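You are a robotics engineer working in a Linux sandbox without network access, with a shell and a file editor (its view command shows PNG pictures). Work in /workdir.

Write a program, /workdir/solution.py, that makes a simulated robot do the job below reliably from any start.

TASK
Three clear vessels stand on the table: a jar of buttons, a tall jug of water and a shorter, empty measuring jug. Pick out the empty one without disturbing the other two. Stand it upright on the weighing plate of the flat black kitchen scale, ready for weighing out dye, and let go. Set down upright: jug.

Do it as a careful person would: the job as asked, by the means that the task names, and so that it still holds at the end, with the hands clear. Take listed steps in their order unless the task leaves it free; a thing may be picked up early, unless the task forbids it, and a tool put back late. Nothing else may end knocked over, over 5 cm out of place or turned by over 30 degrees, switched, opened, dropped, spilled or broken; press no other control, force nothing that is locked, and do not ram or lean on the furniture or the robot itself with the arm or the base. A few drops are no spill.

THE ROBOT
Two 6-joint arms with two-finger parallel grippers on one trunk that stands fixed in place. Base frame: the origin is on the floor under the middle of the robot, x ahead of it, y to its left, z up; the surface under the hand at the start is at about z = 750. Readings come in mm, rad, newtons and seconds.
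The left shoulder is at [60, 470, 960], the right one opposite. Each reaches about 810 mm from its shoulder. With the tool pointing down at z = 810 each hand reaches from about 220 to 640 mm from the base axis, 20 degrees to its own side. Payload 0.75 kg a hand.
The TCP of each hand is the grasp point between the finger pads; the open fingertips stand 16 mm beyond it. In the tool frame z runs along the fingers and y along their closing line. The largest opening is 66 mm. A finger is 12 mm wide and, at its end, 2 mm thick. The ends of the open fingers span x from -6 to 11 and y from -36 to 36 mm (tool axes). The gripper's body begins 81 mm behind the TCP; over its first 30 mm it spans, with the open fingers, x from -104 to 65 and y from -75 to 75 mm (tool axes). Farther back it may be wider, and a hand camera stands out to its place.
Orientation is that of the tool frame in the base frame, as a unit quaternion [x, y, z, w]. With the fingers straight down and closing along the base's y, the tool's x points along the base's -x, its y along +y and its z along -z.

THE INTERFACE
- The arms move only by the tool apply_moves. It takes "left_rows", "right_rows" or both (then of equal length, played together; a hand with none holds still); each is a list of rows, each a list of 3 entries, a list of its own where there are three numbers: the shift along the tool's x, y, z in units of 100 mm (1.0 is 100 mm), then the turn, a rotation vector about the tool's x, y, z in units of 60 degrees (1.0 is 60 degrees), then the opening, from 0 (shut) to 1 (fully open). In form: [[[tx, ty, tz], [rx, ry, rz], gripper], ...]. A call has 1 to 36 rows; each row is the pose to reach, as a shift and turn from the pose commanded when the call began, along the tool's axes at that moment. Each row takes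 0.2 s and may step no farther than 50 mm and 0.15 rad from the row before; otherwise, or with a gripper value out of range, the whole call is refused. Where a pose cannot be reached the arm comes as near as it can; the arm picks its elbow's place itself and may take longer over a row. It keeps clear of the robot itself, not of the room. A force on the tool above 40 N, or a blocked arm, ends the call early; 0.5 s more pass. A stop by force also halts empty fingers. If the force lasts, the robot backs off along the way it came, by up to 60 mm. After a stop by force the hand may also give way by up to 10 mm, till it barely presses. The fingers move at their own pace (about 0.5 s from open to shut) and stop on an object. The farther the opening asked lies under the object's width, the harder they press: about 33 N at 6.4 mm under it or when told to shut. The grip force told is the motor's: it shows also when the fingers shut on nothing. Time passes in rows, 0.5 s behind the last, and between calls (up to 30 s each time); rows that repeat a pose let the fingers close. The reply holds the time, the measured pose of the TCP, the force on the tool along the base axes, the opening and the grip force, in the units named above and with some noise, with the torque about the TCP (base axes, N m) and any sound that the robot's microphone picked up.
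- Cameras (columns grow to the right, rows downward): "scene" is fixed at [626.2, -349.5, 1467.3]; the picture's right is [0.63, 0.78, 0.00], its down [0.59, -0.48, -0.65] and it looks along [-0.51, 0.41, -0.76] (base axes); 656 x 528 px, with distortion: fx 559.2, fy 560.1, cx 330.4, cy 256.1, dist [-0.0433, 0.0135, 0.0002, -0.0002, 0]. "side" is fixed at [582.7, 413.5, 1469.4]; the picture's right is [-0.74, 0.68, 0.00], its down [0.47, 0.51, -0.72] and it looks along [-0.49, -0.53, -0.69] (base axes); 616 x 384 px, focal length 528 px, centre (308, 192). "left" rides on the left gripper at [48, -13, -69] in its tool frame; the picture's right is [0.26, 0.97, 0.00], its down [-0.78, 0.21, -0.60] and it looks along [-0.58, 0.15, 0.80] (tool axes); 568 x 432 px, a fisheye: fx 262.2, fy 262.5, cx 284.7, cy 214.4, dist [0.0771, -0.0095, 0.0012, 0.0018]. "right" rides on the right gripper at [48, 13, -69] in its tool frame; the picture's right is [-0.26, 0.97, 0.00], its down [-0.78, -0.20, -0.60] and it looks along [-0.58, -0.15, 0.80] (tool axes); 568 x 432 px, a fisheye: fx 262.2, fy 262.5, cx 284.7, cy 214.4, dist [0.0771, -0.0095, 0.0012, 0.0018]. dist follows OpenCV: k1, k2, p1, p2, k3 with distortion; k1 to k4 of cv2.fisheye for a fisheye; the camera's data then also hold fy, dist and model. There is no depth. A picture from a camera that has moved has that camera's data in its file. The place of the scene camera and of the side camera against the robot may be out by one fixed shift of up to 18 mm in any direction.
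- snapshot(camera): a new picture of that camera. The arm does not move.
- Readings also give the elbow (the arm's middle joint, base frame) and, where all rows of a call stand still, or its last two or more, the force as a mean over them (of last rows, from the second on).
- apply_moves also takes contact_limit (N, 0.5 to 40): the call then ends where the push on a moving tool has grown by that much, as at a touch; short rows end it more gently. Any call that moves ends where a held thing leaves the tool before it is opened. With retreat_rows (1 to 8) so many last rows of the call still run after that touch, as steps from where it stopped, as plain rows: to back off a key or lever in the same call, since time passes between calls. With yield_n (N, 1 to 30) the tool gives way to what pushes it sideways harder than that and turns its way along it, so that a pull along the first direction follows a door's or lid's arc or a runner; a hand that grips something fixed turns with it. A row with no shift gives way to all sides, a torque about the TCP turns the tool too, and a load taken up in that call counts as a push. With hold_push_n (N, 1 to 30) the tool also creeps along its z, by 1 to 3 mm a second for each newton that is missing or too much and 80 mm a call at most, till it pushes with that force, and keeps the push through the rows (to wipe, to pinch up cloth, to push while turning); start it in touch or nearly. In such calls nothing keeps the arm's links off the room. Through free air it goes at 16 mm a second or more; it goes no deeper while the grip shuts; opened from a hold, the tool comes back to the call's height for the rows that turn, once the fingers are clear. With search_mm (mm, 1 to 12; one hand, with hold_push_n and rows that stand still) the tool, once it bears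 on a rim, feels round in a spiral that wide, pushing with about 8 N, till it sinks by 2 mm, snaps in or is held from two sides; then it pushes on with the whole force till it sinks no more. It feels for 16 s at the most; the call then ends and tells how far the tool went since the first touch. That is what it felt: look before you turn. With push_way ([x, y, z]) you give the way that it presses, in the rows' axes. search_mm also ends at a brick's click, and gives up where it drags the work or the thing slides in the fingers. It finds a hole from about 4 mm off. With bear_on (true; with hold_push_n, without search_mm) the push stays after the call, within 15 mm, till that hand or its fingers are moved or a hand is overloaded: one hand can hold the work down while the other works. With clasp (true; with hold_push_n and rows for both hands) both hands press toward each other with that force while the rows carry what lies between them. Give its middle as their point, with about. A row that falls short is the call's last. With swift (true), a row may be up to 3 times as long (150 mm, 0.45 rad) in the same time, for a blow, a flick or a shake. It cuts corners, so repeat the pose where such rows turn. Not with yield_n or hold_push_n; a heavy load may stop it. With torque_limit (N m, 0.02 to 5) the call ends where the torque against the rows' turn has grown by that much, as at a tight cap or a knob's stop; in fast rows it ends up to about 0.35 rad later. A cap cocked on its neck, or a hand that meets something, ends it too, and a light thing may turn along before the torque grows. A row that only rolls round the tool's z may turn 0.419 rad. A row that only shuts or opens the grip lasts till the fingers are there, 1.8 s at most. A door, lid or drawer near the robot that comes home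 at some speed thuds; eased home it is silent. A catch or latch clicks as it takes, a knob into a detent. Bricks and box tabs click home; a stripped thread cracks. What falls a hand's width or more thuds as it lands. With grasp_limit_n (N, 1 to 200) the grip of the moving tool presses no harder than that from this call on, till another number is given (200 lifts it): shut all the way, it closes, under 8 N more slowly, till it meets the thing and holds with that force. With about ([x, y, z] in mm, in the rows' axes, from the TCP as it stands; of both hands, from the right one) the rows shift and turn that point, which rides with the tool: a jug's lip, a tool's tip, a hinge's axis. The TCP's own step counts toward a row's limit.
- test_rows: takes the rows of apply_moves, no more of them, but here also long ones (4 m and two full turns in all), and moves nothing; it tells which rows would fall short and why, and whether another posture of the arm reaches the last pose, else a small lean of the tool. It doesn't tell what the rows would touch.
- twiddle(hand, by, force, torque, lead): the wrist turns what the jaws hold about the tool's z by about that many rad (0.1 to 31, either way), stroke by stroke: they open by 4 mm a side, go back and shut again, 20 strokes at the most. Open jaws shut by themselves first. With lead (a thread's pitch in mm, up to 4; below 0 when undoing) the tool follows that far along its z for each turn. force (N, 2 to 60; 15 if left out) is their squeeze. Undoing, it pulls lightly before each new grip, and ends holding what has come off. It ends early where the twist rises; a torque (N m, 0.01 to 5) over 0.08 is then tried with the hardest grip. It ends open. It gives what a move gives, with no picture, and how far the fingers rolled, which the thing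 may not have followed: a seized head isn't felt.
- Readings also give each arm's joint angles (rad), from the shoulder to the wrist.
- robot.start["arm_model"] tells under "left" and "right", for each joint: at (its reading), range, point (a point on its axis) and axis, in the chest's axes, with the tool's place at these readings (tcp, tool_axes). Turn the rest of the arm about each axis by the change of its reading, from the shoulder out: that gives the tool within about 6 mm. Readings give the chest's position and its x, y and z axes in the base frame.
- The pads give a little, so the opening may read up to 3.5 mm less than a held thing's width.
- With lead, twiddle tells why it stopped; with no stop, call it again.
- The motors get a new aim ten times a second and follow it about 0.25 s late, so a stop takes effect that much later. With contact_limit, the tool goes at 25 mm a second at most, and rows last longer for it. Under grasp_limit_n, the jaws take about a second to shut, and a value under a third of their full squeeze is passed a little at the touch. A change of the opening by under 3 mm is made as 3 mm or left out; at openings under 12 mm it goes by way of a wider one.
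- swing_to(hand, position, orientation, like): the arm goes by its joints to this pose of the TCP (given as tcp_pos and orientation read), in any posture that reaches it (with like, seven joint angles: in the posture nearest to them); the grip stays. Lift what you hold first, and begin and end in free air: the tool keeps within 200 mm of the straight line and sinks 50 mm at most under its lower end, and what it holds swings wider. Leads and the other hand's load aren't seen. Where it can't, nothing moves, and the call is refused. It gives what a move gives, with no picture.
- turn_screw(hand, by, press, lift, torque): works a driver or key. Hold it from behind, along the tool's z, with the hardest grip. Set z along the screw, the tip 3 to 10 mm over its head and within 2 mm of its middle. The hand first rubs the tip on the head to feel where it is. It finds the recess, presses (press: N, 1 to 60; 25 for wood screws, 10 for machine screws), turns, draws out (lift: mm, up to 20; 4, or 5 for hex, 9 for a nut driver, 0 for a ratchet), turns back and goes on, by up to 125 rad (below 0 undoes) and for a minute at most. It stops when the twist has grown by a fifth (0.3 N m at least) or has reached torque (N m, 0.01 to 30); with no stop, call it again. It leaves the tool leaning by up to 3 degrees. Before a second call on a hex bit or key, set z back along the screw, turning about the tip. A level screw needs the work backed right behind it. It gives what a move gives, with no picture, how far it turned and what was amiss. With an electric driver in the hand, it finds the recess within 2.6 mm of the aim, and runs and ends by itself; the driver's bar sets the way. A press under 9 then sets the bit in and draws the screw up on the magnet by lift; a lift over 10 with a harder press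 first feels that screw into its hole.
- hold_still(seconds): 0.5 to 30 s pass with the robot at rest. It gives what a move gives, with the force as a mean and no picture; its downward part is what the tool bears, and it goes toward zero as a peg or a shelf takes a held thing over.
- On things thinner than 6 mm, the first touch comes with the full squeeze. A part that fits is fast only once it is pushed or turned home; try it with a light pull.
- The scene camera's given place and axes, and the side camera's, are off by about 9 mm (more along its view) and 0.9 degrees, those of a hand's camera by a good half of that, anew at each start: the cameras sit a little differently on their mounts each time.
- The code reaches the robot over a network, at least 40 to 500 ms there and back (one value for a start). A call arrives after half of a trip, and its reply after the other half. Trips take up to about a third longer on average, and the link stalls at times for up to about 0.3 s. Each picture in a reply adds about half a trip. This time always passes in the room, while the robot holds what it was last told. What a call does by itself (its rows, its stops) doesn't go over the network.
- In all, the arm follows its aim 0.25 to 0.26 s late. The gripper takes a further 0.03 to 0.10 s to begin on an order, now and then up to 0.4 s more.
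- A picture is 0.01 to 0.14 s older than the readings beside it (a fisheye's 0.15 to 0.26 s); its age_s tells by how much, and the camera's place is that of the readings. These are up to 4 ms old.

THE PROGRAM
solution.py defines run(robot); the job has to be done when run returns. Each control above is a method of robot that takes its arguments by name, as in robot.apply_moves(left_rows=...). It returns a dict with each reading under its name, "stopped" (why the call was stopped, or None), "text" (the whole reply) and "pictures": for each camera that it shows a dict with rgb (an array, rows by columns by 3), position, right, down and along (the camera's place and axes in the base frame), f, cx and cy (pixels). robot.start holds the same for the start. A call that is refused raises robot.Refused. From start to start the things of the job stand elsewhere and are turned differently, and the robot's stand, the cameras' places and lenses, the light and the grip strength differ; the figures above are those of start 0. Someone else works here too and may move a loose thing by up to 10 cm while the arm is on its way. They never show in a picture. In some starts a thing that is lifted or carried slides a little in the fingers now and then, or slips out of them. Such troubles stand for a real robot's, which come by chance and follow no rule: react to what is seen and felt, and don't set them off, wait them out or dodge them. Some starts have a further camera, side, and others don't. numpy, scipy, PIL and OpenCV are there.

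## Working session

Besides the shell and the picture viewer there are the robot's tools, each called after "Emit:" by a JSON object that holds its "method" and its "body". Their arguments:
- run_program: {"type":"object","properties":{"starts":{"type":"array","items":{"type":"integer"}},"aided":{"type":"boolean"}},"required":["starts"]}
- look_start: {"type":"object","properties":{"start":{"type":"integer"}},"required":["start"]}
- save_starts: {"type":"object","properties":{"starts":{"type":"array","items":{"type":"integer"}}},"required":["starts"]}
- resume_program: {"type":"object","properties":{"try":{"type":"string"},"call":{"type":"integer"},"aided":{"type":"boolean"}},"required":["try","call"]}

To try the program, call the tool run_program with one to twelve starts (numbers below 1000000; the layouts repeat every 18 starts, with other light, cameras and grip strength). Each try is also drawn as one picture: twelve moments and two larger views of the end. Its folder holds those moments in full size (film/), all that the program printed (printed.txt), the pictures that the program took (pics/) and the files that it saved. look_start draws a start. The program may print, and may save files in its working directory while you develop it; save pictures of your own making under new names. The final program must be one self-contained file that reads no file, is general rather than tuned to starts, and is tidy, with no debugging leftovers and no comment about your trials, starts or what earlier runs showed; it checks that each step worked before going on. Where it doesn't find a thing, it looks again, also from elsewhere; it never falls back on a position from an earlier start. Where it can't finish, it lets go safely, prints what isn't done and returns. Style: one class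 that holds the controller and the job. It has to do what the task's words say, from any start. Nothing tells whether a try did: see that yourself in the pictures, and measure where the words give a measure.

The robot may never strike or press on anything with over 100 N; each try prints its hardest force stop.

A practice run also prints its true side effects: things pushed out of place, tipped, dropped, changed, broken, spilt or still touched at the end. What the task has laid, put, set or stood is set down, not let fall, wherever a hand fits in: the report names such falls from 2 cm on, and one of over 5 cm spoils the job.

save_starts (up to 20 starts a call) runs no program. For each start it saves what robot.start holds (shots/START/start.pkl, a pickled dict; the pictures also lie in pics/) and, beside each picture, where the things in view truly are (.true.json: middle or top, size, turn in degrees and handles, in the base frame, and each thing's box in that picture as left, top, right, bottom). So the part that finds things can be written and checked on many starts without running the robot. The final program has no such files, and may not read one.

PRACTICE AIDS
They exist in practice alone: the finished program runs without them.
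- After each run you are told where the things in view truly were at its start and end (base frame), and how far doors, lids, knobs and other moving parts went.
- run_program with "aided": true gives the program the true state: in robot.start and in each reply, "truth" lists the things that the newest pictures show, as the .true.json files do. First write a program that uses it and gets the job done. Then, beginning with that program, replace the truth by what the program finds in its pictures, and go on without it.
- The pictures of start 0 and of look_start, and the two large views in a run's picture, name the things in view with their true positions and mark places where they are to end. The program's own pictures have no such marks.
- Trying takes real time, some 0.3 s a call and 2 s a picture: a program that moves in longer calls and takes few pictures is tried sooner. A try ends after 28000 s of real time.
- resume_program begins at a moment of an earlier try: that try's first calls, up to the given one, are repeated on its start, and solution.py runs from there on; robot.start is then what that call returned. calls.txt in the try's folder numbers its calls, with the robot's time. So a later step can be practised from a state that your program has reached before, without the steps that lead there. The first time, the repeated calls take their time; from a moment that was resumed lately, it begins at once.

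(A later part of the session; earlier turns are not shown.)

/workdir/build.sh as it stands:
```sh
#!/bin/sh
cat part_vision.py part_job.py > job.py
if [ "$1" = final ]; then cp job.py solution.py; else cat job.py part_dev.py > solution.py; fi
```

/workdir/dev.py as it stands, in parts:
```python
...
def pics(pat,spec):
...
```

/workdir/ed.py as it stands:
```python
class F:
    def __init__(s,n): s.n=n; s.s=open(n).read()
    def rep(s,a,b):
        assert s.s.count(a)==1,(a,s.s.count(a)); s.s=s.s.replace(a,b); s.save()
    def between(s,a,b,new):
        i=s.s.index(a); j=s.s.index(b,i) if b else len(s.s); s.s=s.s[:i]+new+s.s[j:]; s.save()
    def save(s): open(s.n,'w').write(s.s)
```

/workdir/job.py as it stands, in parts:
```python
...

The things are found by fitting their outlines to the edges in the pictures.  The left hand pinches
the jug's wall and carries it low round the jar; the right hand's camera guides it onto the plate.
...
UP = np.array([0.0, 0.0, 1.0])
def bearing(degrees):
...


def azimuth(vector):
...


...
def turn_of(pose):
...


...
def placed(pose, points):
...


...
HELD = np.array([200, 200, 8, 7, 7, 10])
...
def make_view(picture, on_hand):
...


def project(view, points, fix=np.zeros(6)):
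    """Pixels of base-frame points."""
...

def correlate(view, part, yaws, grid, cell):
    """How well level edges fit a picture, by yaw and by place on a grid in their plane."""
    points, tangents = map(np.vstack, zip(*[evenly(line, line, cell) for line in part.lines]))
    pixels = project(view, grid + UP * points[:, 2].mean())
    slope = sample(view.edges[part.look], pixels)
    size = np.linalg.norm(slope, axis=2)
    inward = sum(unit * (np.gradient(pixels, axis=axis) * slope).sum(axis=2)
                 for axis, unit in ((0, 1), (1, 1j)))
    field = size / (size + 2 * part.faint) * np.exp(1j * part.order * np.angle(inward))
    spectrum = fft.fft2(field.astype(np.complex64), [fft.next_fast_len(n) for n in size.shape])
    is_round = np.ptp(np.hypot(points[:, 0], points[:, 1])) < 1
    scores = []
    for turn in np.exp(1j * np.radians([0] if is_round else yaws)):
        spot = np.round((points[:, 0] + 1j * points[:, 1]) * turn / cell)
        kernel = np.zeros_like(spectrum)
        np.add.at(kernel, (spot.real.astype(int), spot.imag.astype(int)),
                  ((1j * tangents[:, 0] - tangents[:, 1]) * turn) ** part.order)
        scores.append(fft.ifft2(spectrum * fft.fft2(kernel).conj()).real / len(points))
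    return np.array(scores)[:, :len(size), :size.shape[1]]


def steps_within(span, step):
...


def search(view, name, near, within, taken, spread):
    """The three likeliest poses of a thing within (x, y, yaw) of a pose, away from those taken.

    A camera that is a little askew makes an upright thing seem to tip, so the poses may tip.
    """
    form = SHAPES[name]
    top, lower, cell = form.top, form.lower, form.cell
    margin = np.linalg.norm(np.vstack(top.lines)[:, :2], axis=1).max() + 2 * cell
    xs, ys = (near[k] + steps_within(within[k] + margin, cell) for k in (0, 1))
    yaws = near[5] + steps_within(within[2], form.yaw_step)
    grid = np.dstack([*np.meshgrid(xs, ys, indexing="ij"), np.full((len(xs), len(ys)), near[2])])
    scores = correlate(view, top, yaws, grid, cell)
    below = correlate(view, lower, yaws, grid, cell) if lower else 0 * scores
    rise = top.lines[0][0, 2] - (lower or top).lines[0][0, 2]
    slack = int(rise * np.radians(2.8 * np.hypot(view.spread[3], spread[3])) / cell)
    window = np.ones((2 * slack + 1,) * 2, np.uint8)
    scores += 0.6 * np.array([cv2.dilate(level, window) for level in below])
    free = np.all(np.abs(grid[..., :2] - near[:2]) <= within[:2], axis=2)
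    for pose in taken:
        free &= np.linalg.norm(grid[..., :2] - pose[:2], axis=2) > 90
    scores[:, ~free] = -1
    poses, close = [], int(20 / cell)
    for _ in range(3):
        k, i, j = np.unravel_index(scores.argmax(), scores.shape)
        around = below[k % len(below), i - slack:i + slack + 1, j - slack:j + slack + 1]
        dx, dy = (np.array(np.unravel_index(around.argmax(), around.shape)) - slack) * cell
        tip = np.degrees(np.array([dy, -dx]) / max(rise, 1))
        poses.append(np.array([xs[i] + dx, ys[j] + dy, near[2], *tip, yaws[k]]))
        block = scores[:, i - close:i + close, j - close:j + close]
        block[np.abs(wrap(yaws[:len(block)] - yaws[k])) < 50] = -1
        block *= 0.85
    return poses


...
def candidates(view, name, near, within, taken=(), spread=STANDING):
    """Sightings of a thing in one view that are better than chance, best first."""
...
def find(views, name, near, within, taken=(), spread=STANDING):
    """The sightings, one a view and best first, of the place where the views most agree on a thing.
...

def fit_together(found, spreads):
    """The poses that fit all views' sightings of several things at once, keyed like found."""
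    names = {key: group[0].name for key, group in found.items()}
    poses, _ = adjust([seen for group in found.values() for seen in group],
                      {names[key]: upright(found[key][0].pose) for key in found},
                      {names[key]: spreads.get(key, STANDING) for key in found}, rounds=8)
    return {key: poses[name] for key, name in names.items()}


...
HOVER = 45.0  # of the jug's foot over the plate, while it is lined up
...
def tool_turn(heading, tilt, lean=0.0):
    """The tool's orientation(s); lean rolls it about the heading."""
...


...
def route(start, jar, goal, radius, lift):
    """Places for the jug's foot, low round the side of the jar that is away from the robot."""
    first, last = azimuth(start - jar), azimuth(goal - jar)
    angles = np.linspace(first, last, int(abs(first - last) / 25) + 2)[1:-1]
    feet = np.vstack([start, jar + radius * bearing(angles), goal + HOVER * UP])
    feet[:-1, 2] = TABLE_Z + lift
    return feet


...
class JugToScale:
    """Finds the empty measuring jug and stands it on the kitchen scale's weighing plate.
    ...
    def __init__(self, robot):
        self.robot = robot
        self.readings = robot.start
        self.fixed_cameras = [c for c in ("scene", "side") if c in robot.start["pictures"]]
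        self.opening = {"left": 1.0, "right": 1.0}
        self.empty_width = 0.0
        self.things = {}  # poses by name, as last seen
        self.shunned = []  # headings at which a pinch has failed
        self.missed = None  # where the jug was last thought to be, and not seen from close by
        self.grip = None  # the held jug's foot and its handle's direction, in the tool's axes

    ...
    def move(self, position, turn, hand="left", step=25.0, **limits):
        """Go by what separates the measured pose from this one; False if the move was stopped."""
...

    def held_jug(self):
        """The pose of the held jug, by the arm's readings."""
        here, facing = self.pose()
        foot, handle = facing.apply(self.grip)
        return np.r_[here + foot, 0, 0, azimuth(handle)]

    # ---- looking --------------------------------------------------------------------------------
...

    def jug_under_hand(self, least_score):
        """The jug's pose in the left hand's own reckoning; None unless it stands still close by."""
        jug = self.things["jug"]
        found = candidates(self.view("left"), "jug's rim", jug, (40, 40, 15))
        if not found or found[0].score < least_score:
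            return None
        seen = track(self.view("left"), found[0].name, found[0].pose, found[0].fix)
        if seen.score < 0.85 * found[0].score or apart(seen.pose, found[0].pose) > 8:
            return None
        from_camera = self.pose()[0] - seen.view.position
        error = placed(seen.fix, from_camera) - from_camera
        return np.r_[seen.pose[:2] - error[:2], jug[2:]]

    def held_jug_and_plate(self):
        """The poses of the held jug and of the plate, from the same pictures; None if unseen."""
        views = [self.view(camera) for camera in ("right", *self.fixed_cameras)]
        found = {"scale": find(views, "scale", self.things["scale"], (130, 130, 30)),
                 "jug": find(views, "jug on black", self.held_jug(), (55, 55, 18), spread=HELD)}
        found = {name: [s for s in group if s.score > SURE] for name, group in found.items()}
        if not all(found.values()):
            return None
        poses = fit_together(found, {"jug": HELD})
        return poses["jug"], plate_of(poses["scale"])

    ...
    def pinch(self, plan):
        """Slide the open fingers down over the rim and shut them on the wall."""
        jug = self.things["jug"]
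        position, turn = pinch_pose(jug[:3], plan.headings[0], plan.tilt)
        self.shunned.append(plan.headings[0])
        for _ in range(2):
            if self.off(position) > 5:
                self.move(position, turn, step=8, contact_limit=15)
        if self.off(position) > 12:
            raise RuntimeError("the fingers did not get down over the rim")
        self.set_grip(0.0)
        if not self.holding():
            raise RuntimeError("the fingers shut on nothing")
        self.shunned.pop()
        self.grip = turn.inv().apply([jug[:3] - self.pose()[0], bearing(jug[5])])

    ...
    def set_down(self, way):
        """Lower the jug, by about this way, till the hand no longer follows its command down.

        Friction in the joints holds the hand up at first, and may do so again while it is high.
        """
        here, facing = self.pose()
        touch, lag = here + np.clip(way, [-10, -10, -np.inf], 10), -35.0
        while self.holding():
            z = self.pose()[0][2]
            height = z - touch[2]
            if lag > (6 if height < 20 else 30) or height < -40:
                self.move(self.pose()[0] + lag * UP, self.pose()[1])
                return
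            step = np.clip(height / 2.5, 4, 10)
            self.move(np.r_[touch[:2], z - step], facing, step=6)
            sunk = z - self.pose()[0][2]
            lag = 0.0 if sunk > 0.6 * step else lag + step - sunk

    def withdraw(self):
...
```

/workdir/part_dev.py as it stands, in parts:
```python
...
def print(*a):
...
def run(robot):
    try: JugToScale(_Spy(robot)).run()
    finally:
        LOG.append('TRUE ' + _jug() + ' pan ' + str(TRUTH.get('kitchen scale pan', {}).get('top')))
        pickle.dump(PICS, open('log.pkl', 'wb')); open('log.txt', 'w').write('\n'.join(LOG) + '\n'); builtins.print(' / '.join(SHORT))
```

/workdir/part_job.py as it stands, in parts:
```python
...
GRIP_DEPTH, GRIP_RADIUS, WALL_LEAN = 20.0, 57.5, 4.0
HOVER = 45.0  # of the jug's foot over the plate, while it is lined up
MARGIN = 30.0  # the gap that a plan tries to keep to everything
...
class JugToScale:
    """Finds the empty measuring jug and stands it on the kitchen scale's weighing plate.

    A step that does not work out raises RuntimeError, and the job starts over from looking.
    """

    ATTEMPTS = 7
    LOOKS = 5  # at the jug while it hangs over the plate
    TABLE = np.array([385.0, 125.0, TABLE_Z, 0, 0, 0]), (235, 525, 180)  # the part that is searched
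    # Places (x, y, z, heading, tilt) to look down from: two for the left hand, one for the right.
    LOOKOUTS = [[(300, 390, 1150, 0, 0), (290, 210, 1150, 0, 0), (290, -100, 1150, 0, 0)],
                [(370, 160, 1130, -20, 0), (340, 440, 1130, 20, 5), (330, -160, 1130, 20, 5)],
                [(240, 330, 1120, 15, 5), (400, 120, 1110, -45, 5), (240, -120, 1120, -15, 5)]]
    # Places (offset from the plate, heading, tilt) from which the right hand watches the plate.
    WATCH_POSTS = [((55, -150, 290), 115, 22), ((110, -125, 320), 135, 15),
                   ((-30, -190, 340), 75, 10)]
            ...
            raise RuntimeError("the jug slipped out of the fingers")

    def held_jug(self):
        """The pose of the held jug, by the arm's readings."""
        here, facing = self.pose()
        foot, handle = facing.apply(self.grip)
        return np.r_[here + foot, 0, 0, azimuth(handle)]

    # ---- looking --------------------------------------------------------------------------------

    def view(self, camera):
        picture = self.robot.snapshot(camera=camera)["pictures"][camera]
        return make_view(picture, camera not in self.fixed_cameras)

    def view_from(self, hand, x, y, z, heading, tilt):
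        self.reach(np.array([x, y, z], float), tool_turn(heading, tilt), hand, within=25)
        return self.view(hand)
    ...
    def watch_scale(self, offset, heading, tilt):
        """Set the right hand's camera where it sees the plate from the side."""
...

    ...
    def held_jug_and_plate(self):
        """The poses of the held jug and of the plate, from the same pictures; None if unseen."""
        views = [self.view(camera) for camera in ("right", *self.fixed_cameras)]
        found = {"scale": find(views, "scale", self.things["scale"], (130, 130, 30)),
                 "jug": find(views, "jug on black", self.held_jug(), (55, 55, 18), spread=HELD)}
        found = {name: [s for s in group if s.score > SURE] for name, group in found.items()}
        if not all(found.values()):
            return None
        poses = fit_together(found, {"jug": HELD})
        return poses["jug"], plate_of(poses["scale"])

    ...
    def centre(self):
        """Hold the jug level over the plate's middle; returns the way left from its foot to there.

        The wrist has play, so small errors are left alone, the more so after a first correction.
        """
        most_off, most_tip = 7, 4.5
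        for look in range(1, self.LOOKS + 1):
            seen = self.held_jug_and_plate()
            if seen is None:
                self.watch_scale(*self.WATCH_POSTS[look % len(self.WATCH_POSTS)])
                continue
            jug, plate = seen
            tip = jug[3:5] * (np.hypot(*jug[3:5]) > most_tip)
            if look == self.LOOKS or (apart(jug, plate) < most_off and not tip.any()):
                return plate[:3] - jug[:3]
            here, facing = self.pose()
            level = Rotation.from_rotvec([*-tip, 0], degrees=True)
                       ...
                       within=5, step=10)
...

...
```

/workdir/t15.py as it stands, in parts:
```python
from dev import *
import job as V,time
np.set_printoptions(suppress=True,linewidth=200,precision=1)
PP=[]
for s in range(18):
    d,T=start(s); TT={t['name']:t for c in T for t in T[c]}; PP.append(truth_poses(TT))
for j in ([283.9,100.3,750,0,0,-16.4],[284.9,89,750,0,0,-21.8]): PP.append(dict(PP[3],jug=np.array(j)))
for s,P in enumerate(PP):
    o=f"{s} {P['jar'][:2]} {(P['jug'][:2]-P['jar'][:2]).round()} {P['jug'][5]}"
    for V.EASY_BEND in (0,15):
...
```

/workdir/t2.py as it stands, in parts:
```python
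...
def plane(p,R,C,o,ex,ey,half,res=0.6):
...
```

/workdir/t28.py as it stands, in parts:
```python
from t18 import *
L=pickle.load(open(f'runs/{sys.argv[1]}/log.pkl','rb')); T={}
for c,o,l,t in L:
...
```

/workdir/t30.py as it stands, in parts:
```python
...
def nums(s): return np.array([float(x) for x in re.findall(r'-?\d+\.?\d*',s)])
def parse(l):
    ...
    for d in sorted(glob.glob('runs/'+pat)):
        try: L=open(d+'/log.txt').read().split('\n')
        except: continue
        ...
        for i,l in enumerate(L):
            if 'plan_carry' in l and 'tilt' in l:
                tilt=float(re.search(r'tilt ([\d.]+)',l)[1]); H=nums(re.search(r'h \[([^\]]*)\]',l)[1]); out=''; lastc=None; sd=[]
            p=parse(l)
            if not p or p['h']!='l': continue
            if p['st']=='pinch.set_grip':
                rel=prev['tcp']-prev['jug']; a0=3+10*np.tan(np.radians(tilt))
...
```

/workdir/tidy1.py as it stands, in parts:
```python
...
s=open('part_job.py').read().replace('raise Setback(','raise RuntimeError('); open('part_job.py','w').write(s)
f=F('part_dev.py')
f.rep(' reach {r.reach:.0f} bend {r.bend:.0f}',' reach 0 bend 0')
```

```bash
cd /workdir && cat > tidy2.py <<'EOF'
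from ed import F
f=F('part_vision.py')
f.rep('''def correlate(view, part, yaws, grid, cell):
    """How well level edges fit a picture, by yaw and by place on a grid in their plane."""''',
'''def correlate(view, part, frame, yaws, grid, cell):
    """How well level edges fit a picture, by yaw and by place on a grid in the frame's plane."""''')
f.rep('pixels = project(view, grid + UP * points[:, 2].mean())','pixels = project(view, placed(frame, grid + UP * points[:, 2].mean()))')
f.rep('''    xs, ys = (near[k] + steps_within(within[k] + margin, cell) for k in (0, 1))
    yaws = near[5] + steps_within(within[2], form.yaw_step)
    grid = np.dstack([*np.meshgrid(xs, ys, indexing="ij"), np.full((len(xs), len(ys)), near[2])])
    scores = correlate(view, top, yaws, grid, cell)
    below = correlate(view, lower, yaws, grid, cell) if lower else 0 * scores
''','''    xs, ys = (steps_within(within[k] + margin, cell) for k in (0, 1))
    grid = np.dstack(np.meshgrid(xs, ys, 0, indexing="ij"))
    frame, yaws = np.r_[near[:5], 0], near[5] + steps_within(within[2], form.yaw_step)
    scores = correlate(view, top, frame, yaws, grid, cell)
    below = correlate(view, lower, frame, yaws, grid, cell) if lower else 0 * scores
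''')
f.rep('''    free = np.all(np.abs(grid[..., :2] - near[:2]) <= within[:2], axis=2)
    for pose in taken:
        free &= np.linalg.norm(grid[..., :2] - pose[:2], axis=2) > 90
''','''    free = np.all(np.abs(grid[..., :2]) <= within[:2], axis=2)
    for pose in taken:
        free &= np.linalg.norm(near[:2] + grid[..., :2] - pose[:2], axis=2) > 90
''')
f.rep('''        tip = np.degrees(np.array([dy, -dx]) / max(rise, 1))
        poses.append(np.array([xs[i] + dx, ys[j] + dy, near[2], *tip, yaws[k]]))
''','''        tip = near[3:5] + np.degrees(np.array([dy, -dx]) / max(rise, 1))
        poses.append(np.r_[placed(frame, grid[i, j] + [dx, dy, 0]), tip, yaws[k]])
''')
f=F('part_job.py')
f.rep('''    """Places for the jug's foot, low round the side of the jar that is away from the robot."""
''','''    """Places for the jug's foot, low round the side of the jar that is away from the robot.

    The arc is wider where the fingers point at the jar, as a jug that slides swings forward.
    """
''')
f.rep('''    angles = np.linspace(first, last, int(abs(first - last) / 25) + 2)[1:-1]
    feet = np.vstack([start, jar + radius * bearing(angles), goal + HOVER * UP])
''','''    out = bearing(np.linspace(first, last, int(abs(first - last) / 25) + 2)[1:-1])
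    arc = jar + (radius + 25 * np.maximum(out[:, 1:2], 0)) * out
    feet = np.vstack([start, arc, goal + HOVER * UP])
''')
f.rep('''self.grip = None  # the held jug's foot and its handle's direction, in the tool's axes''',
      '''self.grip = None  # the held jug's foot, its handle's direction and its axis, in tool axes''')
f.rep('''    def held_jug(self):
        """The pose of the held jug, by the arm's readings."""
        here, facing = self.pose()
        foot, handle = facing.apply(self.grip)
        return np.r_[here + foot, 0, 0, azimuth(handle)]
''','''    def held_jug(self, swing=0.0):
        """The held jug's pose by the arm's readings, if it has swung that far in the fingers."""
        here, facing = self.pose()
        swung = facing * Rotation.from_euler("y", -swing, degrees=True)
        foot, handle, axis = swung.apply(self.grip)
        return np.r_[here + foot, np.degrees([-axis[1], axis[0]]), azimuth(handle)]
''')
f.rep('''        found = {"scale": find(views, "scale", self.things["scale"], (130, 130, 30)),
                 "jug": find(views, "jug on black", self.held_jug(), (55, 55, 18), spread=HELD)}
''','''        jugs = [find(views, "jug on black", self.held_jug(swing), (55, 55, 18), spread=HELD)
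                for swing in (0, 20)]
        found = {"scale": find(views, "scale", self.things["scale"], (130, 130, 30)),
                 "jug": max(jugs, key=evidence)}
''')
f.rep('[jug[:3] - self.pose()[0], bearing(jug[5])]','[jug[:3] - self.pose()[0], bearing(jug[5]), UP]')
f.rep('''            if lag > (6 if height < 20 else 30) or height < -40:
                self.move(self.pose()[0] + lag * UP, self.pose()[1])
                return
''','''            if lag > (10 if height < 20 else 30) or height < -40:
                return
''')
f.rep('''            sunk = z - self.pose()[0][2]
            lag = 0.0 if sunk > 0.6 * step else lag + step - sunk
''','''            lag = 0.0 if self.pose()[0][2] < z - 1.5 else lag + step
''')
EOF
python tidy2.py && ./build.sh && cat > t32.py <<'EOF'
# replay held_jug_and_plate on logged pictures
import pickle,sys,glob,re,numpy as np
from job import *
from t30 import parse,nums
np.set_printoptions(suppress=True,precision=0,linewidth=200)
class R:
    def __init__(s,start): s.start=start
for pat in sys.argv[1:]:
  for d in sorted(glob.glob('runs/'+pat)):
    P=pickle.load(open(d+'/log.pkl','rb')); L=open(d+'/log.txt').read().split('\n')
    grip=None; pics=[]; scale=None; out=[]
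    for l in L:
        if 'plan_carry' in l and 'tilt' in l:
            tilt=float(re.search(r'tilt ([\d.]+)',l)[1]); H=nums(re.search(r'h \[([^\]]*)\]',l)[1])
        if 'fit_together' in l and 'pitcher' in l: scale=nums(l.split('scale')[1].split(']')[0]); sj=nums(l.split('jug')[1].split(']')[0])
        if 'jug_under_hand' in l and 'None' not in l: sj=nums(l.split('s]')[1])
        p=parse(l)
        if p and p['st']=='pinch.set_grip': grip=tool_turn(H[0],tilt,4).inv().apply([sj[:3]-p['tcp'],bearing(sj[5]),UP])
        m=re.match(r'   pic (\d+)',l)
        if m and 'held_jug_and' in P[int(m[1])][3]: pics.append(P[int(m[1])])
        if l.startswith('   held_jug_and_plate') and pics:
            j=JugToScale(R({'pictures':{c:0 for c,*_ in pics}})); j.readings=pics[0][2]; j.grip=grip; j.things={'scale':scale}
            pp={c:o['pictures'][c] for c,o,*_ in pics}
            j.view=lambda c: make_view(pp[c],c=='right')
            r=j.held_jug_and_plate()
            T={t['name']:t for c,o,*_ in pics for t in o['truth']}; t=T['dye jug']
            true=np.array(t['centre'])-14.5*bearing(t['yaw'])-np.array(T['kitchen scale pan']['top'])
            old='None' if 'None' in l else str(nums(l.split('off')[1])[3:])
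            out.append(f"[t{t['tilt']} old{old} new"+('None' if r is None else f"{r[0][3:5]} e{placed(r[0],72*UP)-r[1][:3]-true}")+']'); pics=[]
    print(d[5:],re.sub(r'\.(?=[ \]])','',' '.join(out)).replace('  ',' ').replace('[ ','['),flush=True)
EOF
(python t32.py '014*' '013*' '008*' > o1.txt 2>&1 &) ; python t32.py '010*' '011*' > o2.txt 2>&1; sleep 5; cat o1.txt o2.txt
```

```text
014_start110 [t20 oldNone newNone] [t20 oldNone new[-20 -2] e[3 -1 12]] [t20 old[-20 -4] new[-20 -4] e[-6 -3 13]] [t1 old[-1 -2] new[-1 -2] e[-0 -1 6]] [t1 old[-1 -2] new[-1 -2] e[-3 -1 6]]
013_start102 [t2 old[2 -1] new[1 -2] e[1 -2 4]]
013_start110 [t21 old[-20 -6] new[-19 -7] e[-8 6 23]] [t3 old[-6 -2] newNone] [t5 old[-6 -2] newNone]
008_start19 [t4 old[3 4] new[3 3] e[3 -1 7]] [t1 old[-0 -0] new[-0 -1] e[3 -1 5]]
008_start20 [t19 oldNone new[-19 -4] e[1 -1 6]] [t19 old[-18 -4] new[-18 -4] e[3 -3 8]] [t1 old[0 -3] new[-0 -3] e[1 -4 7]]
008_start21 [t6 old[-4 -3] new[-4 -0] e[1 6 -8]] [t0 old[-0 0] new[-1 -0] e[0 1 4]]
008_start23 [t12 old[-12 -2] new[-13 -1] e[2 1 2]] [t0 old[-2 -1] new[-2 -1] e[-1 -2 7]]
008_start24 [t7 old[-1 -7] new[-2 -7] e[-0 -0 3]] [t1 old[1 1] new[0 0] e[1 -1 2]]
008_start25 [t5 old[-4 3] new[-5 4] e[1 -0 3]] [t2 old[0 1] newNone]
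010_start26 [t5 old[-3 -4] new[-3 -4] e[1 -1 4]] [t1 old[0 1] new[0 1] e[1 -2 4]]
010_start27 [t5 old[-1 -4] new[-1 -4] e[1 -1 3]] [t1 old[-0 -5] new[-0 0] e[1 -1 3]] [t1 old[0 0] new[0 1] e[3 -2 4]] [t1 old[-1 -5] new[-1 -5] e[-11  1  3]] [t1 old[-0 0] new[-0 1] e[3 -3 5]]
010_start28 [t12 old[-10 -4] new[-10 -4] e[2 -1 5]] [t1 old[0 -2] new[-1 -1] e[-0 0 1]]
010_start29 [t4 old[-0 -4] new[-0 -4] e[0 -1 2]] [t5 old[-0 -5] new[1 -5] e[3 1 4]]
010_start30 [t2 old[0 1] new[0 1] e[-1 -2 6]] [t2 old[1 2] new[1 2] e[0 -2 6]]
010_start31 [t12 old[-10 -6] new[-11 -6] e[-0 0 1]] [t2 old[-1 1] new[-1 1] e[-0 -0 1]] [t2 old[-1 0] new[-1 0] e[4 1 6]]
010_start32 [t11 old[-11 -4] new[-11 -5] e[-1 1 3]] [t1 old[0 -1] new[0 -1] e[-1 2 1]]
010_start34 [t5 old[3 -1] new[3 -1] e[4 -2 6]] [t5 oldNone new[3 -2] e[0 -2 5]] [t5 old[4 -2] new[3 -2] e[2 -1 8]]
010_start35 [t5 old[-3 -3] new[-3 -3] e[1 -2 2]] [t0 old[1 1] new[1 1] e[3 -3 5]]
010_start39 [t9 old[-8 -3] new[-8 -3] e[3 -0 -2]] [t1 old[-1 -1] new[2 -2] e[-2 -4 0]]
011_start36 [t4 old[-3 -2] new[-3 -2] e[5 2 0]] [t4 old[4 -8] new[-2 -3] e[7 -1 -28]] [t8 old[-6 6] new[-6 7] e[7 -1 2]] [t2 old[-0 -0] new[-1 -0] e[2 1 2]]
011_start37 [t3 old[-2 2] new[-4 2] e[-0 2 1]]
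011_start40 [t3 old[-2 -2] new[-2 -2] e[3 -1 5]] [t2 old[-1 -2] new[-1 -2] e[4 -1 10]]
011_start47 [t7 old[2 -7] new[2 -7] e[-1 -1 2]] [t1 old[-0 -0] new[-0 -0] e[-1 -1 3]]
011_start51 [t11 old[-6 -9] new[-6 -9] e[1 -1 5]] [t0 old[0 0] new[1 0] e[1 -1 3]]
011_start55 [t3 old[2 3] new[2 3] e[-0 0 4]] [t3 old[2 3] new[2 3] e[1 -0 5]]
011_start57 [t2 old[-1 -4] new[-1 -5] e[-9 -0 2]] [t2 old[0 -1] new[-0 1] e[-5 1 1]]
011_start75 [t10 old[-4 5] new[-10  4] e[2 0 -3]] [t6 old[-7 -2] new[-7 -2] e[-3 -0 4]] [t1 old[0 1] new[0 0] e[-1 0 -4]]
```

```bash
cd /workdir && cat > tidy3.py <<'EOF'
from ed import F
f=F('part_job.py')
f.rep('''    def held_jug(self, swing=0.0):''','''    def note_grip(self, jug):
        here, facing = self.pose()
        handle, _, axis = turn_of(jug).T
        self.grip = facing.inv().apply([jug[:3] - here, handle, axis])

    def held_jug(self, swing=0.0):''')
f.rep('self.grip = turn.inv().apply([jug[:3] - self.pose()[0], bearing(jug[5]), UP])','self.note_grip(jug)')
f.rep('''            jug, plate = seen
''','''            jug, plate = seen
            self.note_grip(jug)
''')
f=F('t32.py')
f.rep("            T={t","            if r: j.note_grip(r[0]); grip=j.grip\n            T={t")
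f.rep("r=j.held_jug_and_plate()","SC.clear(); r=j.held_jug_and_plate()")
f.rep("+']'); pics=[]","+' '+'|'.join(SC)+']'); pics=[]")
f.rep("class R:","""import job
SC=[]; _f=job.find
def _g(views,name,*a,**k):
    r=_f(views,name,*a,**k)
    if name!='scale': SC.append(','.join(f'{s.score*100:.0f}' for s in r))
    return r
job.find=_g
class R:""")
f.rep(" old{old} new"," ")
EOF
python tidy3.py && ./build.sh; (python t32.py '014*' '013*' '008*' > o1.txt 2>&1 &) ; python t32.py '010*' '011*' > o2.txt 2>&1; sleep 5; cat o1.txt o2.txt
```

```text
014_start110 [t20 None |] [t20 [-20 -2] e[3 -1 12] |55] [t20 [-20 -4] e[-6 -2 12] 55|55] [t1 [-1 -2] e[-0 -1 6] 50|50] [t1 [-1 -3] e[-4 -1 8] 51|50]
013_start102 [t2 [1 -2] e[1 -2 4] 70,51|70]
013_start110 [t21 [-19 -7] e[-8 6 23] 52,45|52,45] [t3 [-4 -1] e[1 -1 3] 48,45,40|] [t5 [-8 -4] e[-2 1 4] 54,46|54,48,46]
008_start19 [t4 [3 3] e[3 -1 7] 68,52,45|67,52] [t1 [-1 -1] e[2 0 5] 71,59,46|70,59,45]
008_start20 [t19 [-19 -4] e[1 -1 6] 55,49|56,49] [t19 [-18 -4] e[2 -2 8] 61,48|60] [t1 [-2 -5] e[3 -3 6] 61,48,45|61,46,45]
008_start21 [t6 [-4 -0] e[1 6 -8] 58|58,46] [t0 [-1 -0] e[0 1 4] 56,51|51,49]
008_start23 [t12 [-13 -1] e[2 1 2] 52,51,43|52,52] [t0 [-2 -1] e[-1 -1 7] 57,53,40|57,53,40]
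008_start24 [t7 [-2 -7] e[-0 -0 3] 61,61,60|61,61,59] [t1 [0 0] e[1 -1 2] 60,58,54|59,58,55]
008_start25 [t5 [-5 4] e[1 -0 3] 57,48|48,46] [t2 [-0 1] e[2 0 5] 55,41|55,39]
010_start26 [t5 [-3 -4] e[1 -1 4] 61,58,38|61,56,39] [t1 [-0 1] e[1 -2 4] 56,55|58,55]
010_start27 [t5 [-1 -4] e[1 -1 3] 52,44|] [t1 [0 -4] e[-9 0 1] 56,48|56,49] [t1 [-19 -17] e[-43 33  4] 52|52,49] [t1 [-1 -5] e[-11  1  2] 55,50|] [t1 [-17 -19] e[-46 28  3] 55|55,49]
010_start28 [t12 [-10 -4] e[2 -1 5] 71,55|71,55] [t1 [-1 -1] e[-0 0 1] 71,50|71,50,39]
010_start29 [t4 [-0 -4] e[0 -1 2] 58,52|59,52] [t5 [1 -5] e[5 2 7] 58|58,40]
010_start30 [t2 [0 1] e[-1 -2 6] 55,44|53,44,39] [t2 [1 2] e[0 -2 6] 55,45,42|]
010_start31 [t12 [-11 -6] e[-0 0 1] 67,59|67,58,57] [t2 [-1 1] e[-1 -0 1] 69,58,52|68,58,51] [t2 [-1 1] e[0 -0 2] 69,57,50|68,57,50]
010_start32 [t11 [-11 -5] e[-1 1 3] 65,55,55|65,46] [t1 [0 -1] e[-1 2 2] 60,59,54|59,59,54]
010_start34 [t5 [3 -1] e[4 -2 6] 52,47|52,45,42] [t5 [4 -2] e[1 -3 8] 51,45,44|50] [t5 [3 -2] e[2 -1 8] 65,48,45|65,48,46]
010_start35 [t5 [-3 -3] e[1 -2 2] 75,58,44|75,58,44] [t0 [1 1] e[2 -3 5] 74,57|74,57,43]
010_start39 [t9 [-8 -3] e[3 -0 -2] 61,54|58,53,41] [t1 [-1 -1] e[0 -1 5] 57,44,43|45]
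011_start36 [t4 [-3 -2] e[5 2 0] 53,53|51,47] [t4 [-3 -3] e[6 -1 -24] 52,45|53,46] [t8 [-6 6] e[6  1 -17] 58,43,39|58,42] [t2 [10 -20] e[43 12 -41] 55|46,46]
011_start37 [t3 [-4 2] e[-0 2 1] 56|56,50,41]
011_start40 [t3 [-2 -2] e[3 -1 5] 71,58,38|71,59,40] [t2 [-2 -2] e[2 -1 5] 68,56|68]
011_start47 [t7 [2 -7] e[-1 -1 2] 74,54,48|73,54] [t1 [-0 -0] e[-1 -1 2] 74,55,41|73,56]
011_start51 [t11 [-6 -9] e[1 -1 5] 63,54|60] [t0 [1 0] e[1 -1 3] 61,53,52|61,52,51]
011_start55 [t3 [2 3] e[-0 0 4] 66,57|66,57] [t3 [2 3] e[1 -0 5] 69,56,42|68,56]
011_start57 [t2 [-1 -5] e[-9 -0 2] 74,57,53|74,49,46] [t2 [0 -1] e[-10 -1  4] 64,56,53|64,51,48]
011_start75 [t10 [-10  4] e[2 0 -3] 55|57,44] [t6 [-7 -2] e[-3 -0 4] 52,50,44|51,45] [t1 [-0 0] e[-1 1 1] 53,50,41|53,50]
```

```bash
cd /workdir && cat > tidy4.py <<'EOF'
from ed import F
f=F('part_job.py')
f.between('    def note_grip(self, jug):','    # ---- looking','''    def note_grip(self, jug):
        here, facing = self.pose()
        handle, _, axis = turn_of(jug).T
        self.grip = facing.inv().apply([jug[:3] - here, handle, axis])
        self.grip_width = self.readings["left_width"]

    def held_jug(self):
        """The held jug's pose by the readings; as it swings forward, the fingers close further."""
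        here, facing = self.pose()
        swing = SWING_PER_MM * (self.grip_width - self.readings["left_width"])
        swung = facing * Rotation.from_euler("y", -swing, degrees=True)
        foot, handle, axis = swung.apply(self.grip)
        return np.r_[here + foot, np.degrees([-axis[1], axis[0]]), azimuth(handle)]

''')
f.rep('''        jugs = [find(views, "jug on black", self.held_jug(swing), (55, 55, 18), spread=HELD)
                for swing in (0, 20)]
        found = {"scale": find(views, "scale", self.things["scale"], (130, 130, 30)),
                 "jug": max(jugs, key=evidence)}
''','''        found = {"scale": find(views, "scale", self.things["scale"], (130, 130, 30)),
                 "jug": find(views, "jug on black", self.held_jug(), (55, 55, 18), spread=HELD)}
''')
f.rep('''its axis, in tool axes
''','''its axis, in tool axes
        self.grip_width = 0.0  # the opening that went with that
''')
f.rep('''HOVER = 45.0''','''SWING_PER_MM = 3.3  # degrees that the jug swings in the fingers as they close on its curved wall
HOVER = 45.0''')
f=F('t32.py')
f.rep("bearing(sj[5]),UP])","bearing(sj[5]),UP]); gw=p['w']")
f.rep("j.grip=grip;","j.grip=grip; j.grip_width=gw;")
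f.rep("grip=j.grip\n","grip=j.grip; gw=j.grip_width\n")
EOF
python tidy4.py && ./build.sh; (python t32.py '014*' '013*' '008*' > o1.txt 2>&1 &) ; python t32.py '010*' '011*' > o2.txt 2>&1; sleep 5; cat o1.txt o2.txt
```

```text
014_start110 [t20 None ] [t20 [-20 -2] e[4 -1 13] 55] [t20 [-20 -4] e[-6 -3 13] 55] [t1 [-1 -2] e[-0 -1 6] 51] [t1 [-1 -3] e[-4 -1 8] 51]
013_start102 [t2 [1 -2] e[1 -2 4] 70,51]
013_start110 [t21 [-19 -6] e[15 -13 -36] 51,46] [t3 None ] [t5 None 46,46]
008_start19 [t4 [3 4] e[3 -1 7] 68,52,44] [t1 [-1 -1] e[2 0 5] 71,59,47]
008_start20 [t19 [-18 -3] e[5 -5 13] 56] [t19 [-18 -3] e[2 -3 8] 61,48] [t1 [-2 -5] e[3 -3 6] 61,48,45]
008_start21 [t6 [-5 -4] e[-0 4 -1] 58] [t0 [-1 -0] e[0 1 4] 56,51]
008_start23 [t12 [-13 -1] e[3 1 2] 52,51,43] [t0 [-2 -1] e[-1 -2 8] 57,53,41]
008_start24 [t7 [-2 -7] e[-0 -0 3] 61,61,60] [t1 [0 0] e[1 -1 3] 60,58,54]
008_start25 [t5 [-5 3] e[1 -0 3] 57,49,36] [t2 [-0 1] e[2 0 5] 55,41]
010_start26 [t5 [-3 -4] e[1 -1 4] 61,58] [t1 [0 1] e[1 -2 4] 57,56]
010_start27 [t5 [-1 -4] e[1 -1 3] 52,44] [t1 [0 -4] e[-9 0 1] 56,48] [t1 [0 0] e[3 -3 6] 52] [t1 [-0 1] e[2 -1 3] 56] [t1 [-0 1] e[3 -3 5] 55]
010_start28 [t12 [-11 -4] e[2 -1 4] 70,55] [t1 [-1 -1] e[-0 0 1] 71,50,36]
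010_start29 [t4 [-0 -4] e[0 -1 2] 59,52] [t5 [-0 -5] e[-1 -1 1] 58,54]
010_start30 [t2 [0 1] e[-1 -2 6] 55,44] [t2 [1 2] e[0 -2 6] 55,45,42]
010_start31 [t12 [-11 -6] e[-0 0 1] 67,58,56] [t2 [-1 1] e[-1 -0 1] 69,58,52] [t2 [-1 1] e[0 -0 2] 69,57,51]
010_start32 [t11 [-11 -5] e[3 0 3] 65,55,53] [t1 [1 -1] e[-0 1 2] 60,59,54]
010_start34 [t5 [3 -1] e[3 -2 6] 52,47] [t5 [3 -2] e[1 -3 7] 48,45,43] [t5 [3 -1] e[2 -0 6] 65,47]
010_start35 [t5 [-3 -3] e[1 -2 2] 75,58,46] [t0 [1 1] e[2 -3 5] 74,57]
010_start39 [t9 [-8 -3] e[3 -0 -2] 59,54] [t1 [-1 -1] e[0 -1 5] 57,46,44]
011_start36 [t4 [-3 -1] e[5 2 -1] 53,50] [t4 [4 -8] e[19  8 -39] 52,45] [t8 [-6 6] e[6  1 -19] 58,43] [t2 [7 4] e[2  5 -15] 47,47]
011_start37 [t3 [-3 2] e[2 0 5] 56,43,38]
011_start40 [t3 [-2 -2] e[3 -1 5] 71,59,40] [t2 [-2 -2] e[2 -1 5] 68,56]
011_start47 [t7 [2 -7] e[-1 -1 2] 74,54,48] [t1 [-0 -0] e[-1 -1 2] 74,55,41]
011_start51 [t11 [-6 -9] e[1 -1 5] 63,54] [t0 [1 0] e[1 -1 3] 61,53,52]
011_start55 [t3 [2 3] e[-0 0 4] 66,57] [t3 [2 3] e[1 -0 5] 69,56,41]
011_start57 [t2 [-1 -4] e[-9 -0 2] 74,57,53] [t2 [1 -1] e[-10 -1  4] 64,55,53]
011_start75 [t10 [-10  3] e[1 -1 4] 56,52,39] [t6 [-7 -2] e[-3 -0 4] 51,50,44] [t1 [-0 1] e[-1 1 2] 53,49]
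```

```bash
cd /workdir && cat > t33.py <<'EOF'
# overlay of held-jug sightings: t33.py run look-index...
import pickle,sys,glob,re,numpy as np,cv2
from job import *
import job
from t30 import parse,nums
np.set_printoptions(suppress=True,precision=0,linewidth=200)
class R:
    def __init__(s,start): s.start=start
def looks(d):
    P=pickle.load(open(d+'/log.pkl','rb')); L=open(d+'/log.txt').read().split('\n'); pics=[]
    for l in L:
        if 'plan_carry' in l and 'tilt' in l:
            tilt=float(re.search(r'tilt ([\d.]+)',l)[1]); H=nums(re.search(r'h \[([^\]]*)\]',l)[1])
        if 'fit_together' in l and 'pitcher' in l: scale=nums(l.split('scale')[1].split(']')[0]); sj=nums(l.split('jug')[1].split(']')[0])
        if 'jug_under_hand' in l and 'None' not in l: sj=nums(l.split('s]')[1])
        p=parse(l)
        if p and p['st']=='pinch.set_grip': grip=tool_turn(H[0],tilt,4).inv().apply([sj[:3]-p['tcp'],bearing(sj[5]),UP]); gw=p['w']
        m=re.match(r'   pic (\d+)',l)
        if m and 'held_jug_and' in P[int(m[1])][3]: pics.append(P[int(m[1])])
        if l.startswith('   held_jug_and_plate') and pics:
            j=JugToScale(R({'pictures':{c:0 for c,*_ in pics}})); j.readings=pics[0][2]; j.grip=grip; j.grip_width=gw; j.things={'scale':scale}
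            V={c:make_view(o['pictures'][c],c=='right') for c,o,*_ in pics}
            j.view=lambda c: V[c]
            T={t['name']:t for c,o,*_ in pics for t in o['truth']}
            yield j,V,T
            pics=[]
if __name__=='__main__':
  rows=[]
  for a in sys.argv[1:]:
    d,k=a.split(':')
    for i,(j,V,T) in enumerate(looks('runs/'+d)):
        if i!=int(k): continue
        t=T['dye jug']; print(a,'true mid',np.array(t['centre'])-14.5*bearing(t['yaw']),t['yaw'],t['tilt'],'exp',j.held_jug(),'mid',placed(j.held_jug(),72*UP))
        row=[]
        for c,v in V.items():
            C=candidates(v,'jug on black',j.held_jug(),(55,55,18),spread=HELD)
            print(' ',c,' | '.join(f'{s.score:.2f} {placed(s.pose,72*UP)}{s.pose[3:]} fix{s.fix}' for s in C[:3]))
            im=np.ascontiguousarray(v.picture['rgb'][...,::-1]); ctr=project(v,placed(j.held_jug(),72*UP)); h=110 if c!='right' else 130
            z=400/(2*h); M=np.array([[z,0,200-z*ctr[0]],[0,z,200-z*ctr[1]]]); im=cv2.warpAffine(im,M,(400,400),flags=cv2.INTER_CUBIC)
            im=(255*(im/255.)**0.7).astype(np.uint8)
            if C:
                s=C[0]
                for q in project(v,placed(s.pose,s.points),s.fix)[::2]: cv2.circle(im,tuple(int(x) for x in M@[*q,1]),1,(0,255,0),-1)
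            row.append(im)
        rows.append(np.hstack(row+[np.zeros_like(row[0])]*(3-len(row))))
  cv2.imwrite('v/a.png',np.vstack(rows))
EOF
python t33.py 013_start110:0 013_start110:1 011_start36:1
```

```text
013_start110:0 true mid [ 339. -178.  894.] 52.0 21 exp [ 339. -172.  818.  -14.   -0.   65.] mid [ 339. -155.  888.]
  right 0.42 [ 345. -148.  883.][-7.  2. 68.] fix[ 0. -0.  5.  4.  1. -0.]
  scene 0.48 [ 389. -240.  881.][-26. -12.  56.] fix[-0.  0. 25. -0. -1. -0.] | 0.44 [ 394. -245.  886.][-25. -12.  58.] fix[-0.  0. 29. -1. -1. -0.] | 0.41 [ 384. -236.  890.][-26. -14.  69.] fix[-0.  0. 28. -1. -1. -0.]
  side 0.52 [ 326. -164.  897.][-18.  -7.  52.] fix[  0.  -0. -26.   0.   0.  -0.] | 0.51 [ 328. -166.  898.][-18.  -7.  52.] fix[  0.  -0. -21.   0.   0.  -0.] | 0.51 [ 362. -195.  888.][-19.  -7.  57.] fix[-0.  0. 32. -0. -0. -0.]
013_start110:1 true mid [ 329. -144.  919.] 55.0 3 exp [ 319. -114.  845.    4.    5.   66.] mid [ 325. -119.  917.]
  right 0.39 [ 343. -123.  906.][ 8.  8. 59.] fix[ 0. -0.  4.  2. -0.  1.]
  scene 0.40 [ 357. -178.  907.][-14. -12.  76.] fix[-0.  0. 15. -0. -0.  0.] | 0.38 [ 356. -172.  899.][-22. -15.  60.] fix[-0.  0. 13. -0. -0.  0.]
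  side 0.40 [ 344. -132.  909.][23. -4. 74.] fix[ 0.  0. -1. -0.  0. -0.] | 0.40 [ 344. -132.  909.][23. -4. 74.] fix[ 0. -0. -2. -0.  0. -0.]
011_start36:1 true mid [ 331. -137.  886.] 110.0 4 exp [ 331. -131.  809.   -1.    0.  109.] mid [ 332. -130.  881.]
  right 0.46 [ 330. -152.  883.][ -3.  -3. 121.] fix[ 0.  0. -1. -0.  0.  0.] | 0.46 [ 330. -149.  882.][ -3.  -3. 122.] fix[-0.  0. -1. -0.  0.  0.] | 0.43 [ 334. -138.  879.][ -2.   2. 127.] fix[-0.  0.  1.  1.  0. -0.]
  scene 
  side 0.52 [ 343. -128.  876.][  4.  -8. 110.] fix[-0. -0. 16. -0. -0. -0.] | 0.52 [ 344. -127.  875.][  5.  -8. 110.] fix[-0. -0. 17. -0. -0. -0.] | 0.52 [ 345. -127.  875.][  5.  -8. 109.] fix[-0.  0. 19. -0. -0.  0.]
```

View /workdir/v/a.png

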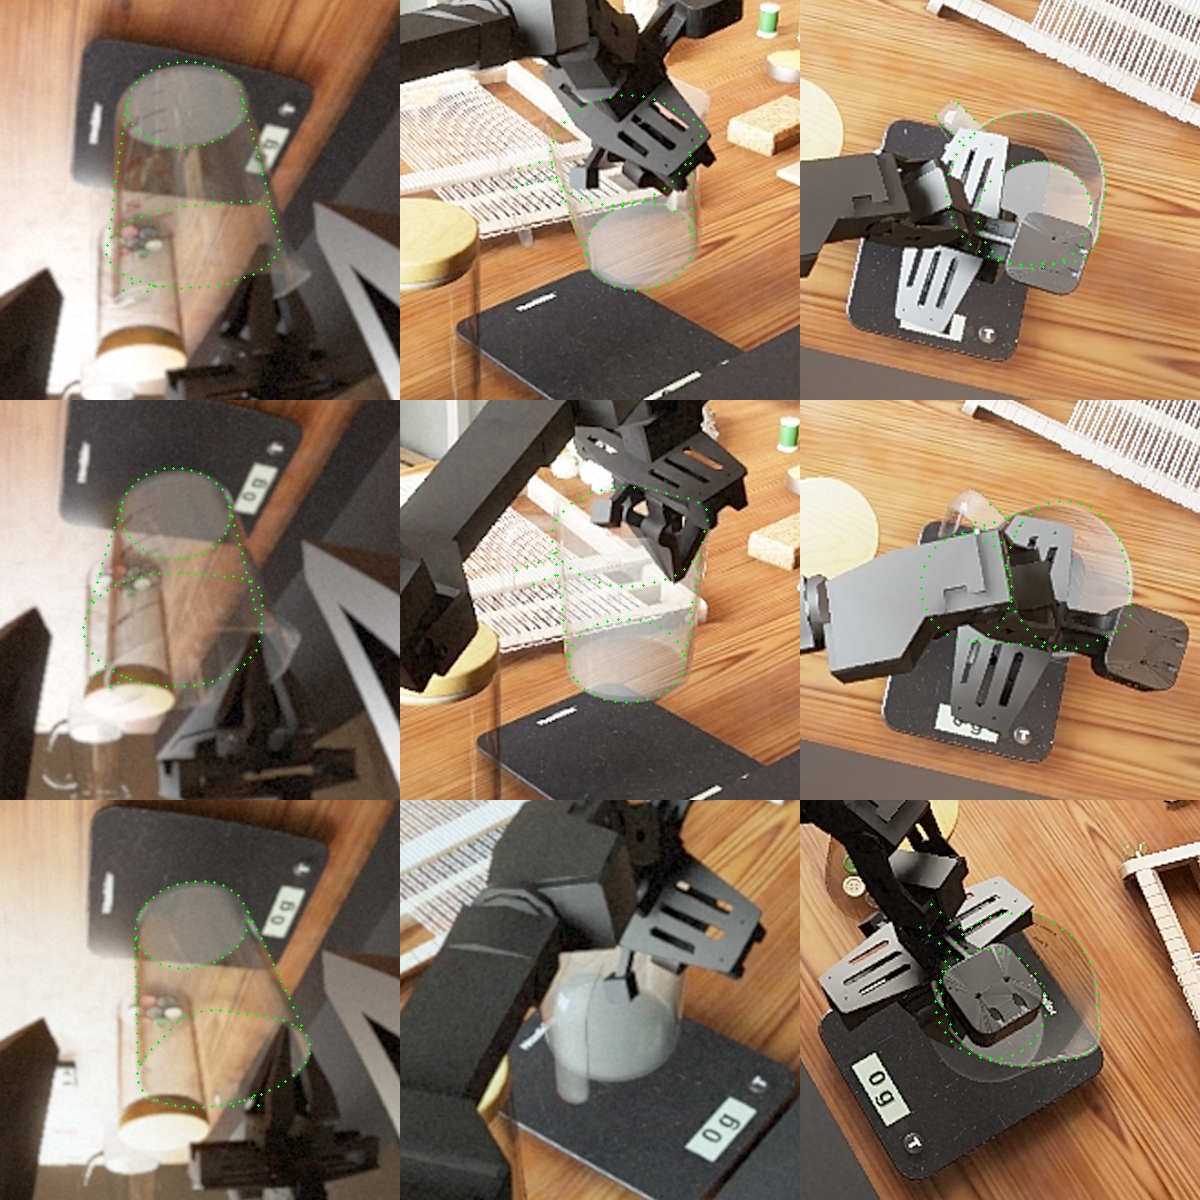

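```bash
cd /workdir && cat > tidy5.py <<'EOF'
from ed import F
f=F('part_job.py')
f.rep('''        """The poses of the held jug and of the plate, from the same pictures; None if unseen."""
''','''        """The poses of the held jug and of the plate, from the same pictures.

        None unless the right hand's camera sees both: the fixed ones alone misjudge the height.
        """
''')
f.rep('''        if not all(found.values()):
            return None
        poses = fit_together(found, {"jug": HELD})
''','''        if not all(any(s.view is views[0] for s in group) for group in found.values()):
            return None
        poses = fit_together(found, {"jug": HELD})
''')
f.rep('''        most_off, most_tip = 7, 4.5
''','''        most_off, most_tip, misses = 7, 4.5, 0
''')
f.rep('''                self.watch_scale(*self.WATCH_POSTS[look % len(self.WATCH_POSTS)])
''','''                misses += 1
                self.watch_scale(*self.WATCH_POSTS[misses % len(self.WATCH_POSTS)])
''')
f.rep('LOOKS = 5 ','LOOKS = 6 ')
EOF
python tidy5.py && ./build.sh; (python t32.py '014*' '013*' '008*' > o1.txt 2>&1 &) ; python t32.py '010*' '011*' > o2.txt 2>&1; sleep 5; cat o1.txt o2.txt | grep None; cat o1.txt o2.txt | grep -o "\[t" | wc -l
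```

```text
014_start110 [t20 None ] [t20 [-20 -2] e[4 -1 13] 55] [t20 [-20 -4] e[-6 -3 13] 55] [t1 [-1 -2] e[-0 -1 6] 51] [t1 [-1 -3] e[-4 -1 8] 51]
013_start110 [t21 None 51,46] [t3 None ] [t5 [-6 -2] e[2 -2 5] 54]
008_start20 [t19 None 56] [t19 None 61] [t1 None 61,45,44]
008_start21 [t6 None 58] [t0 [-1 -0] e[0 1 4] 56,51]
011_start36 [t4 [-3 -1] e[5 2 -1] 53,50] [t4 None 52,45] [t8 [-6 7] e[7 -1 2] 58,49,40] [t2 [-1 -1] e[2 1 2] 47,47]
65
```

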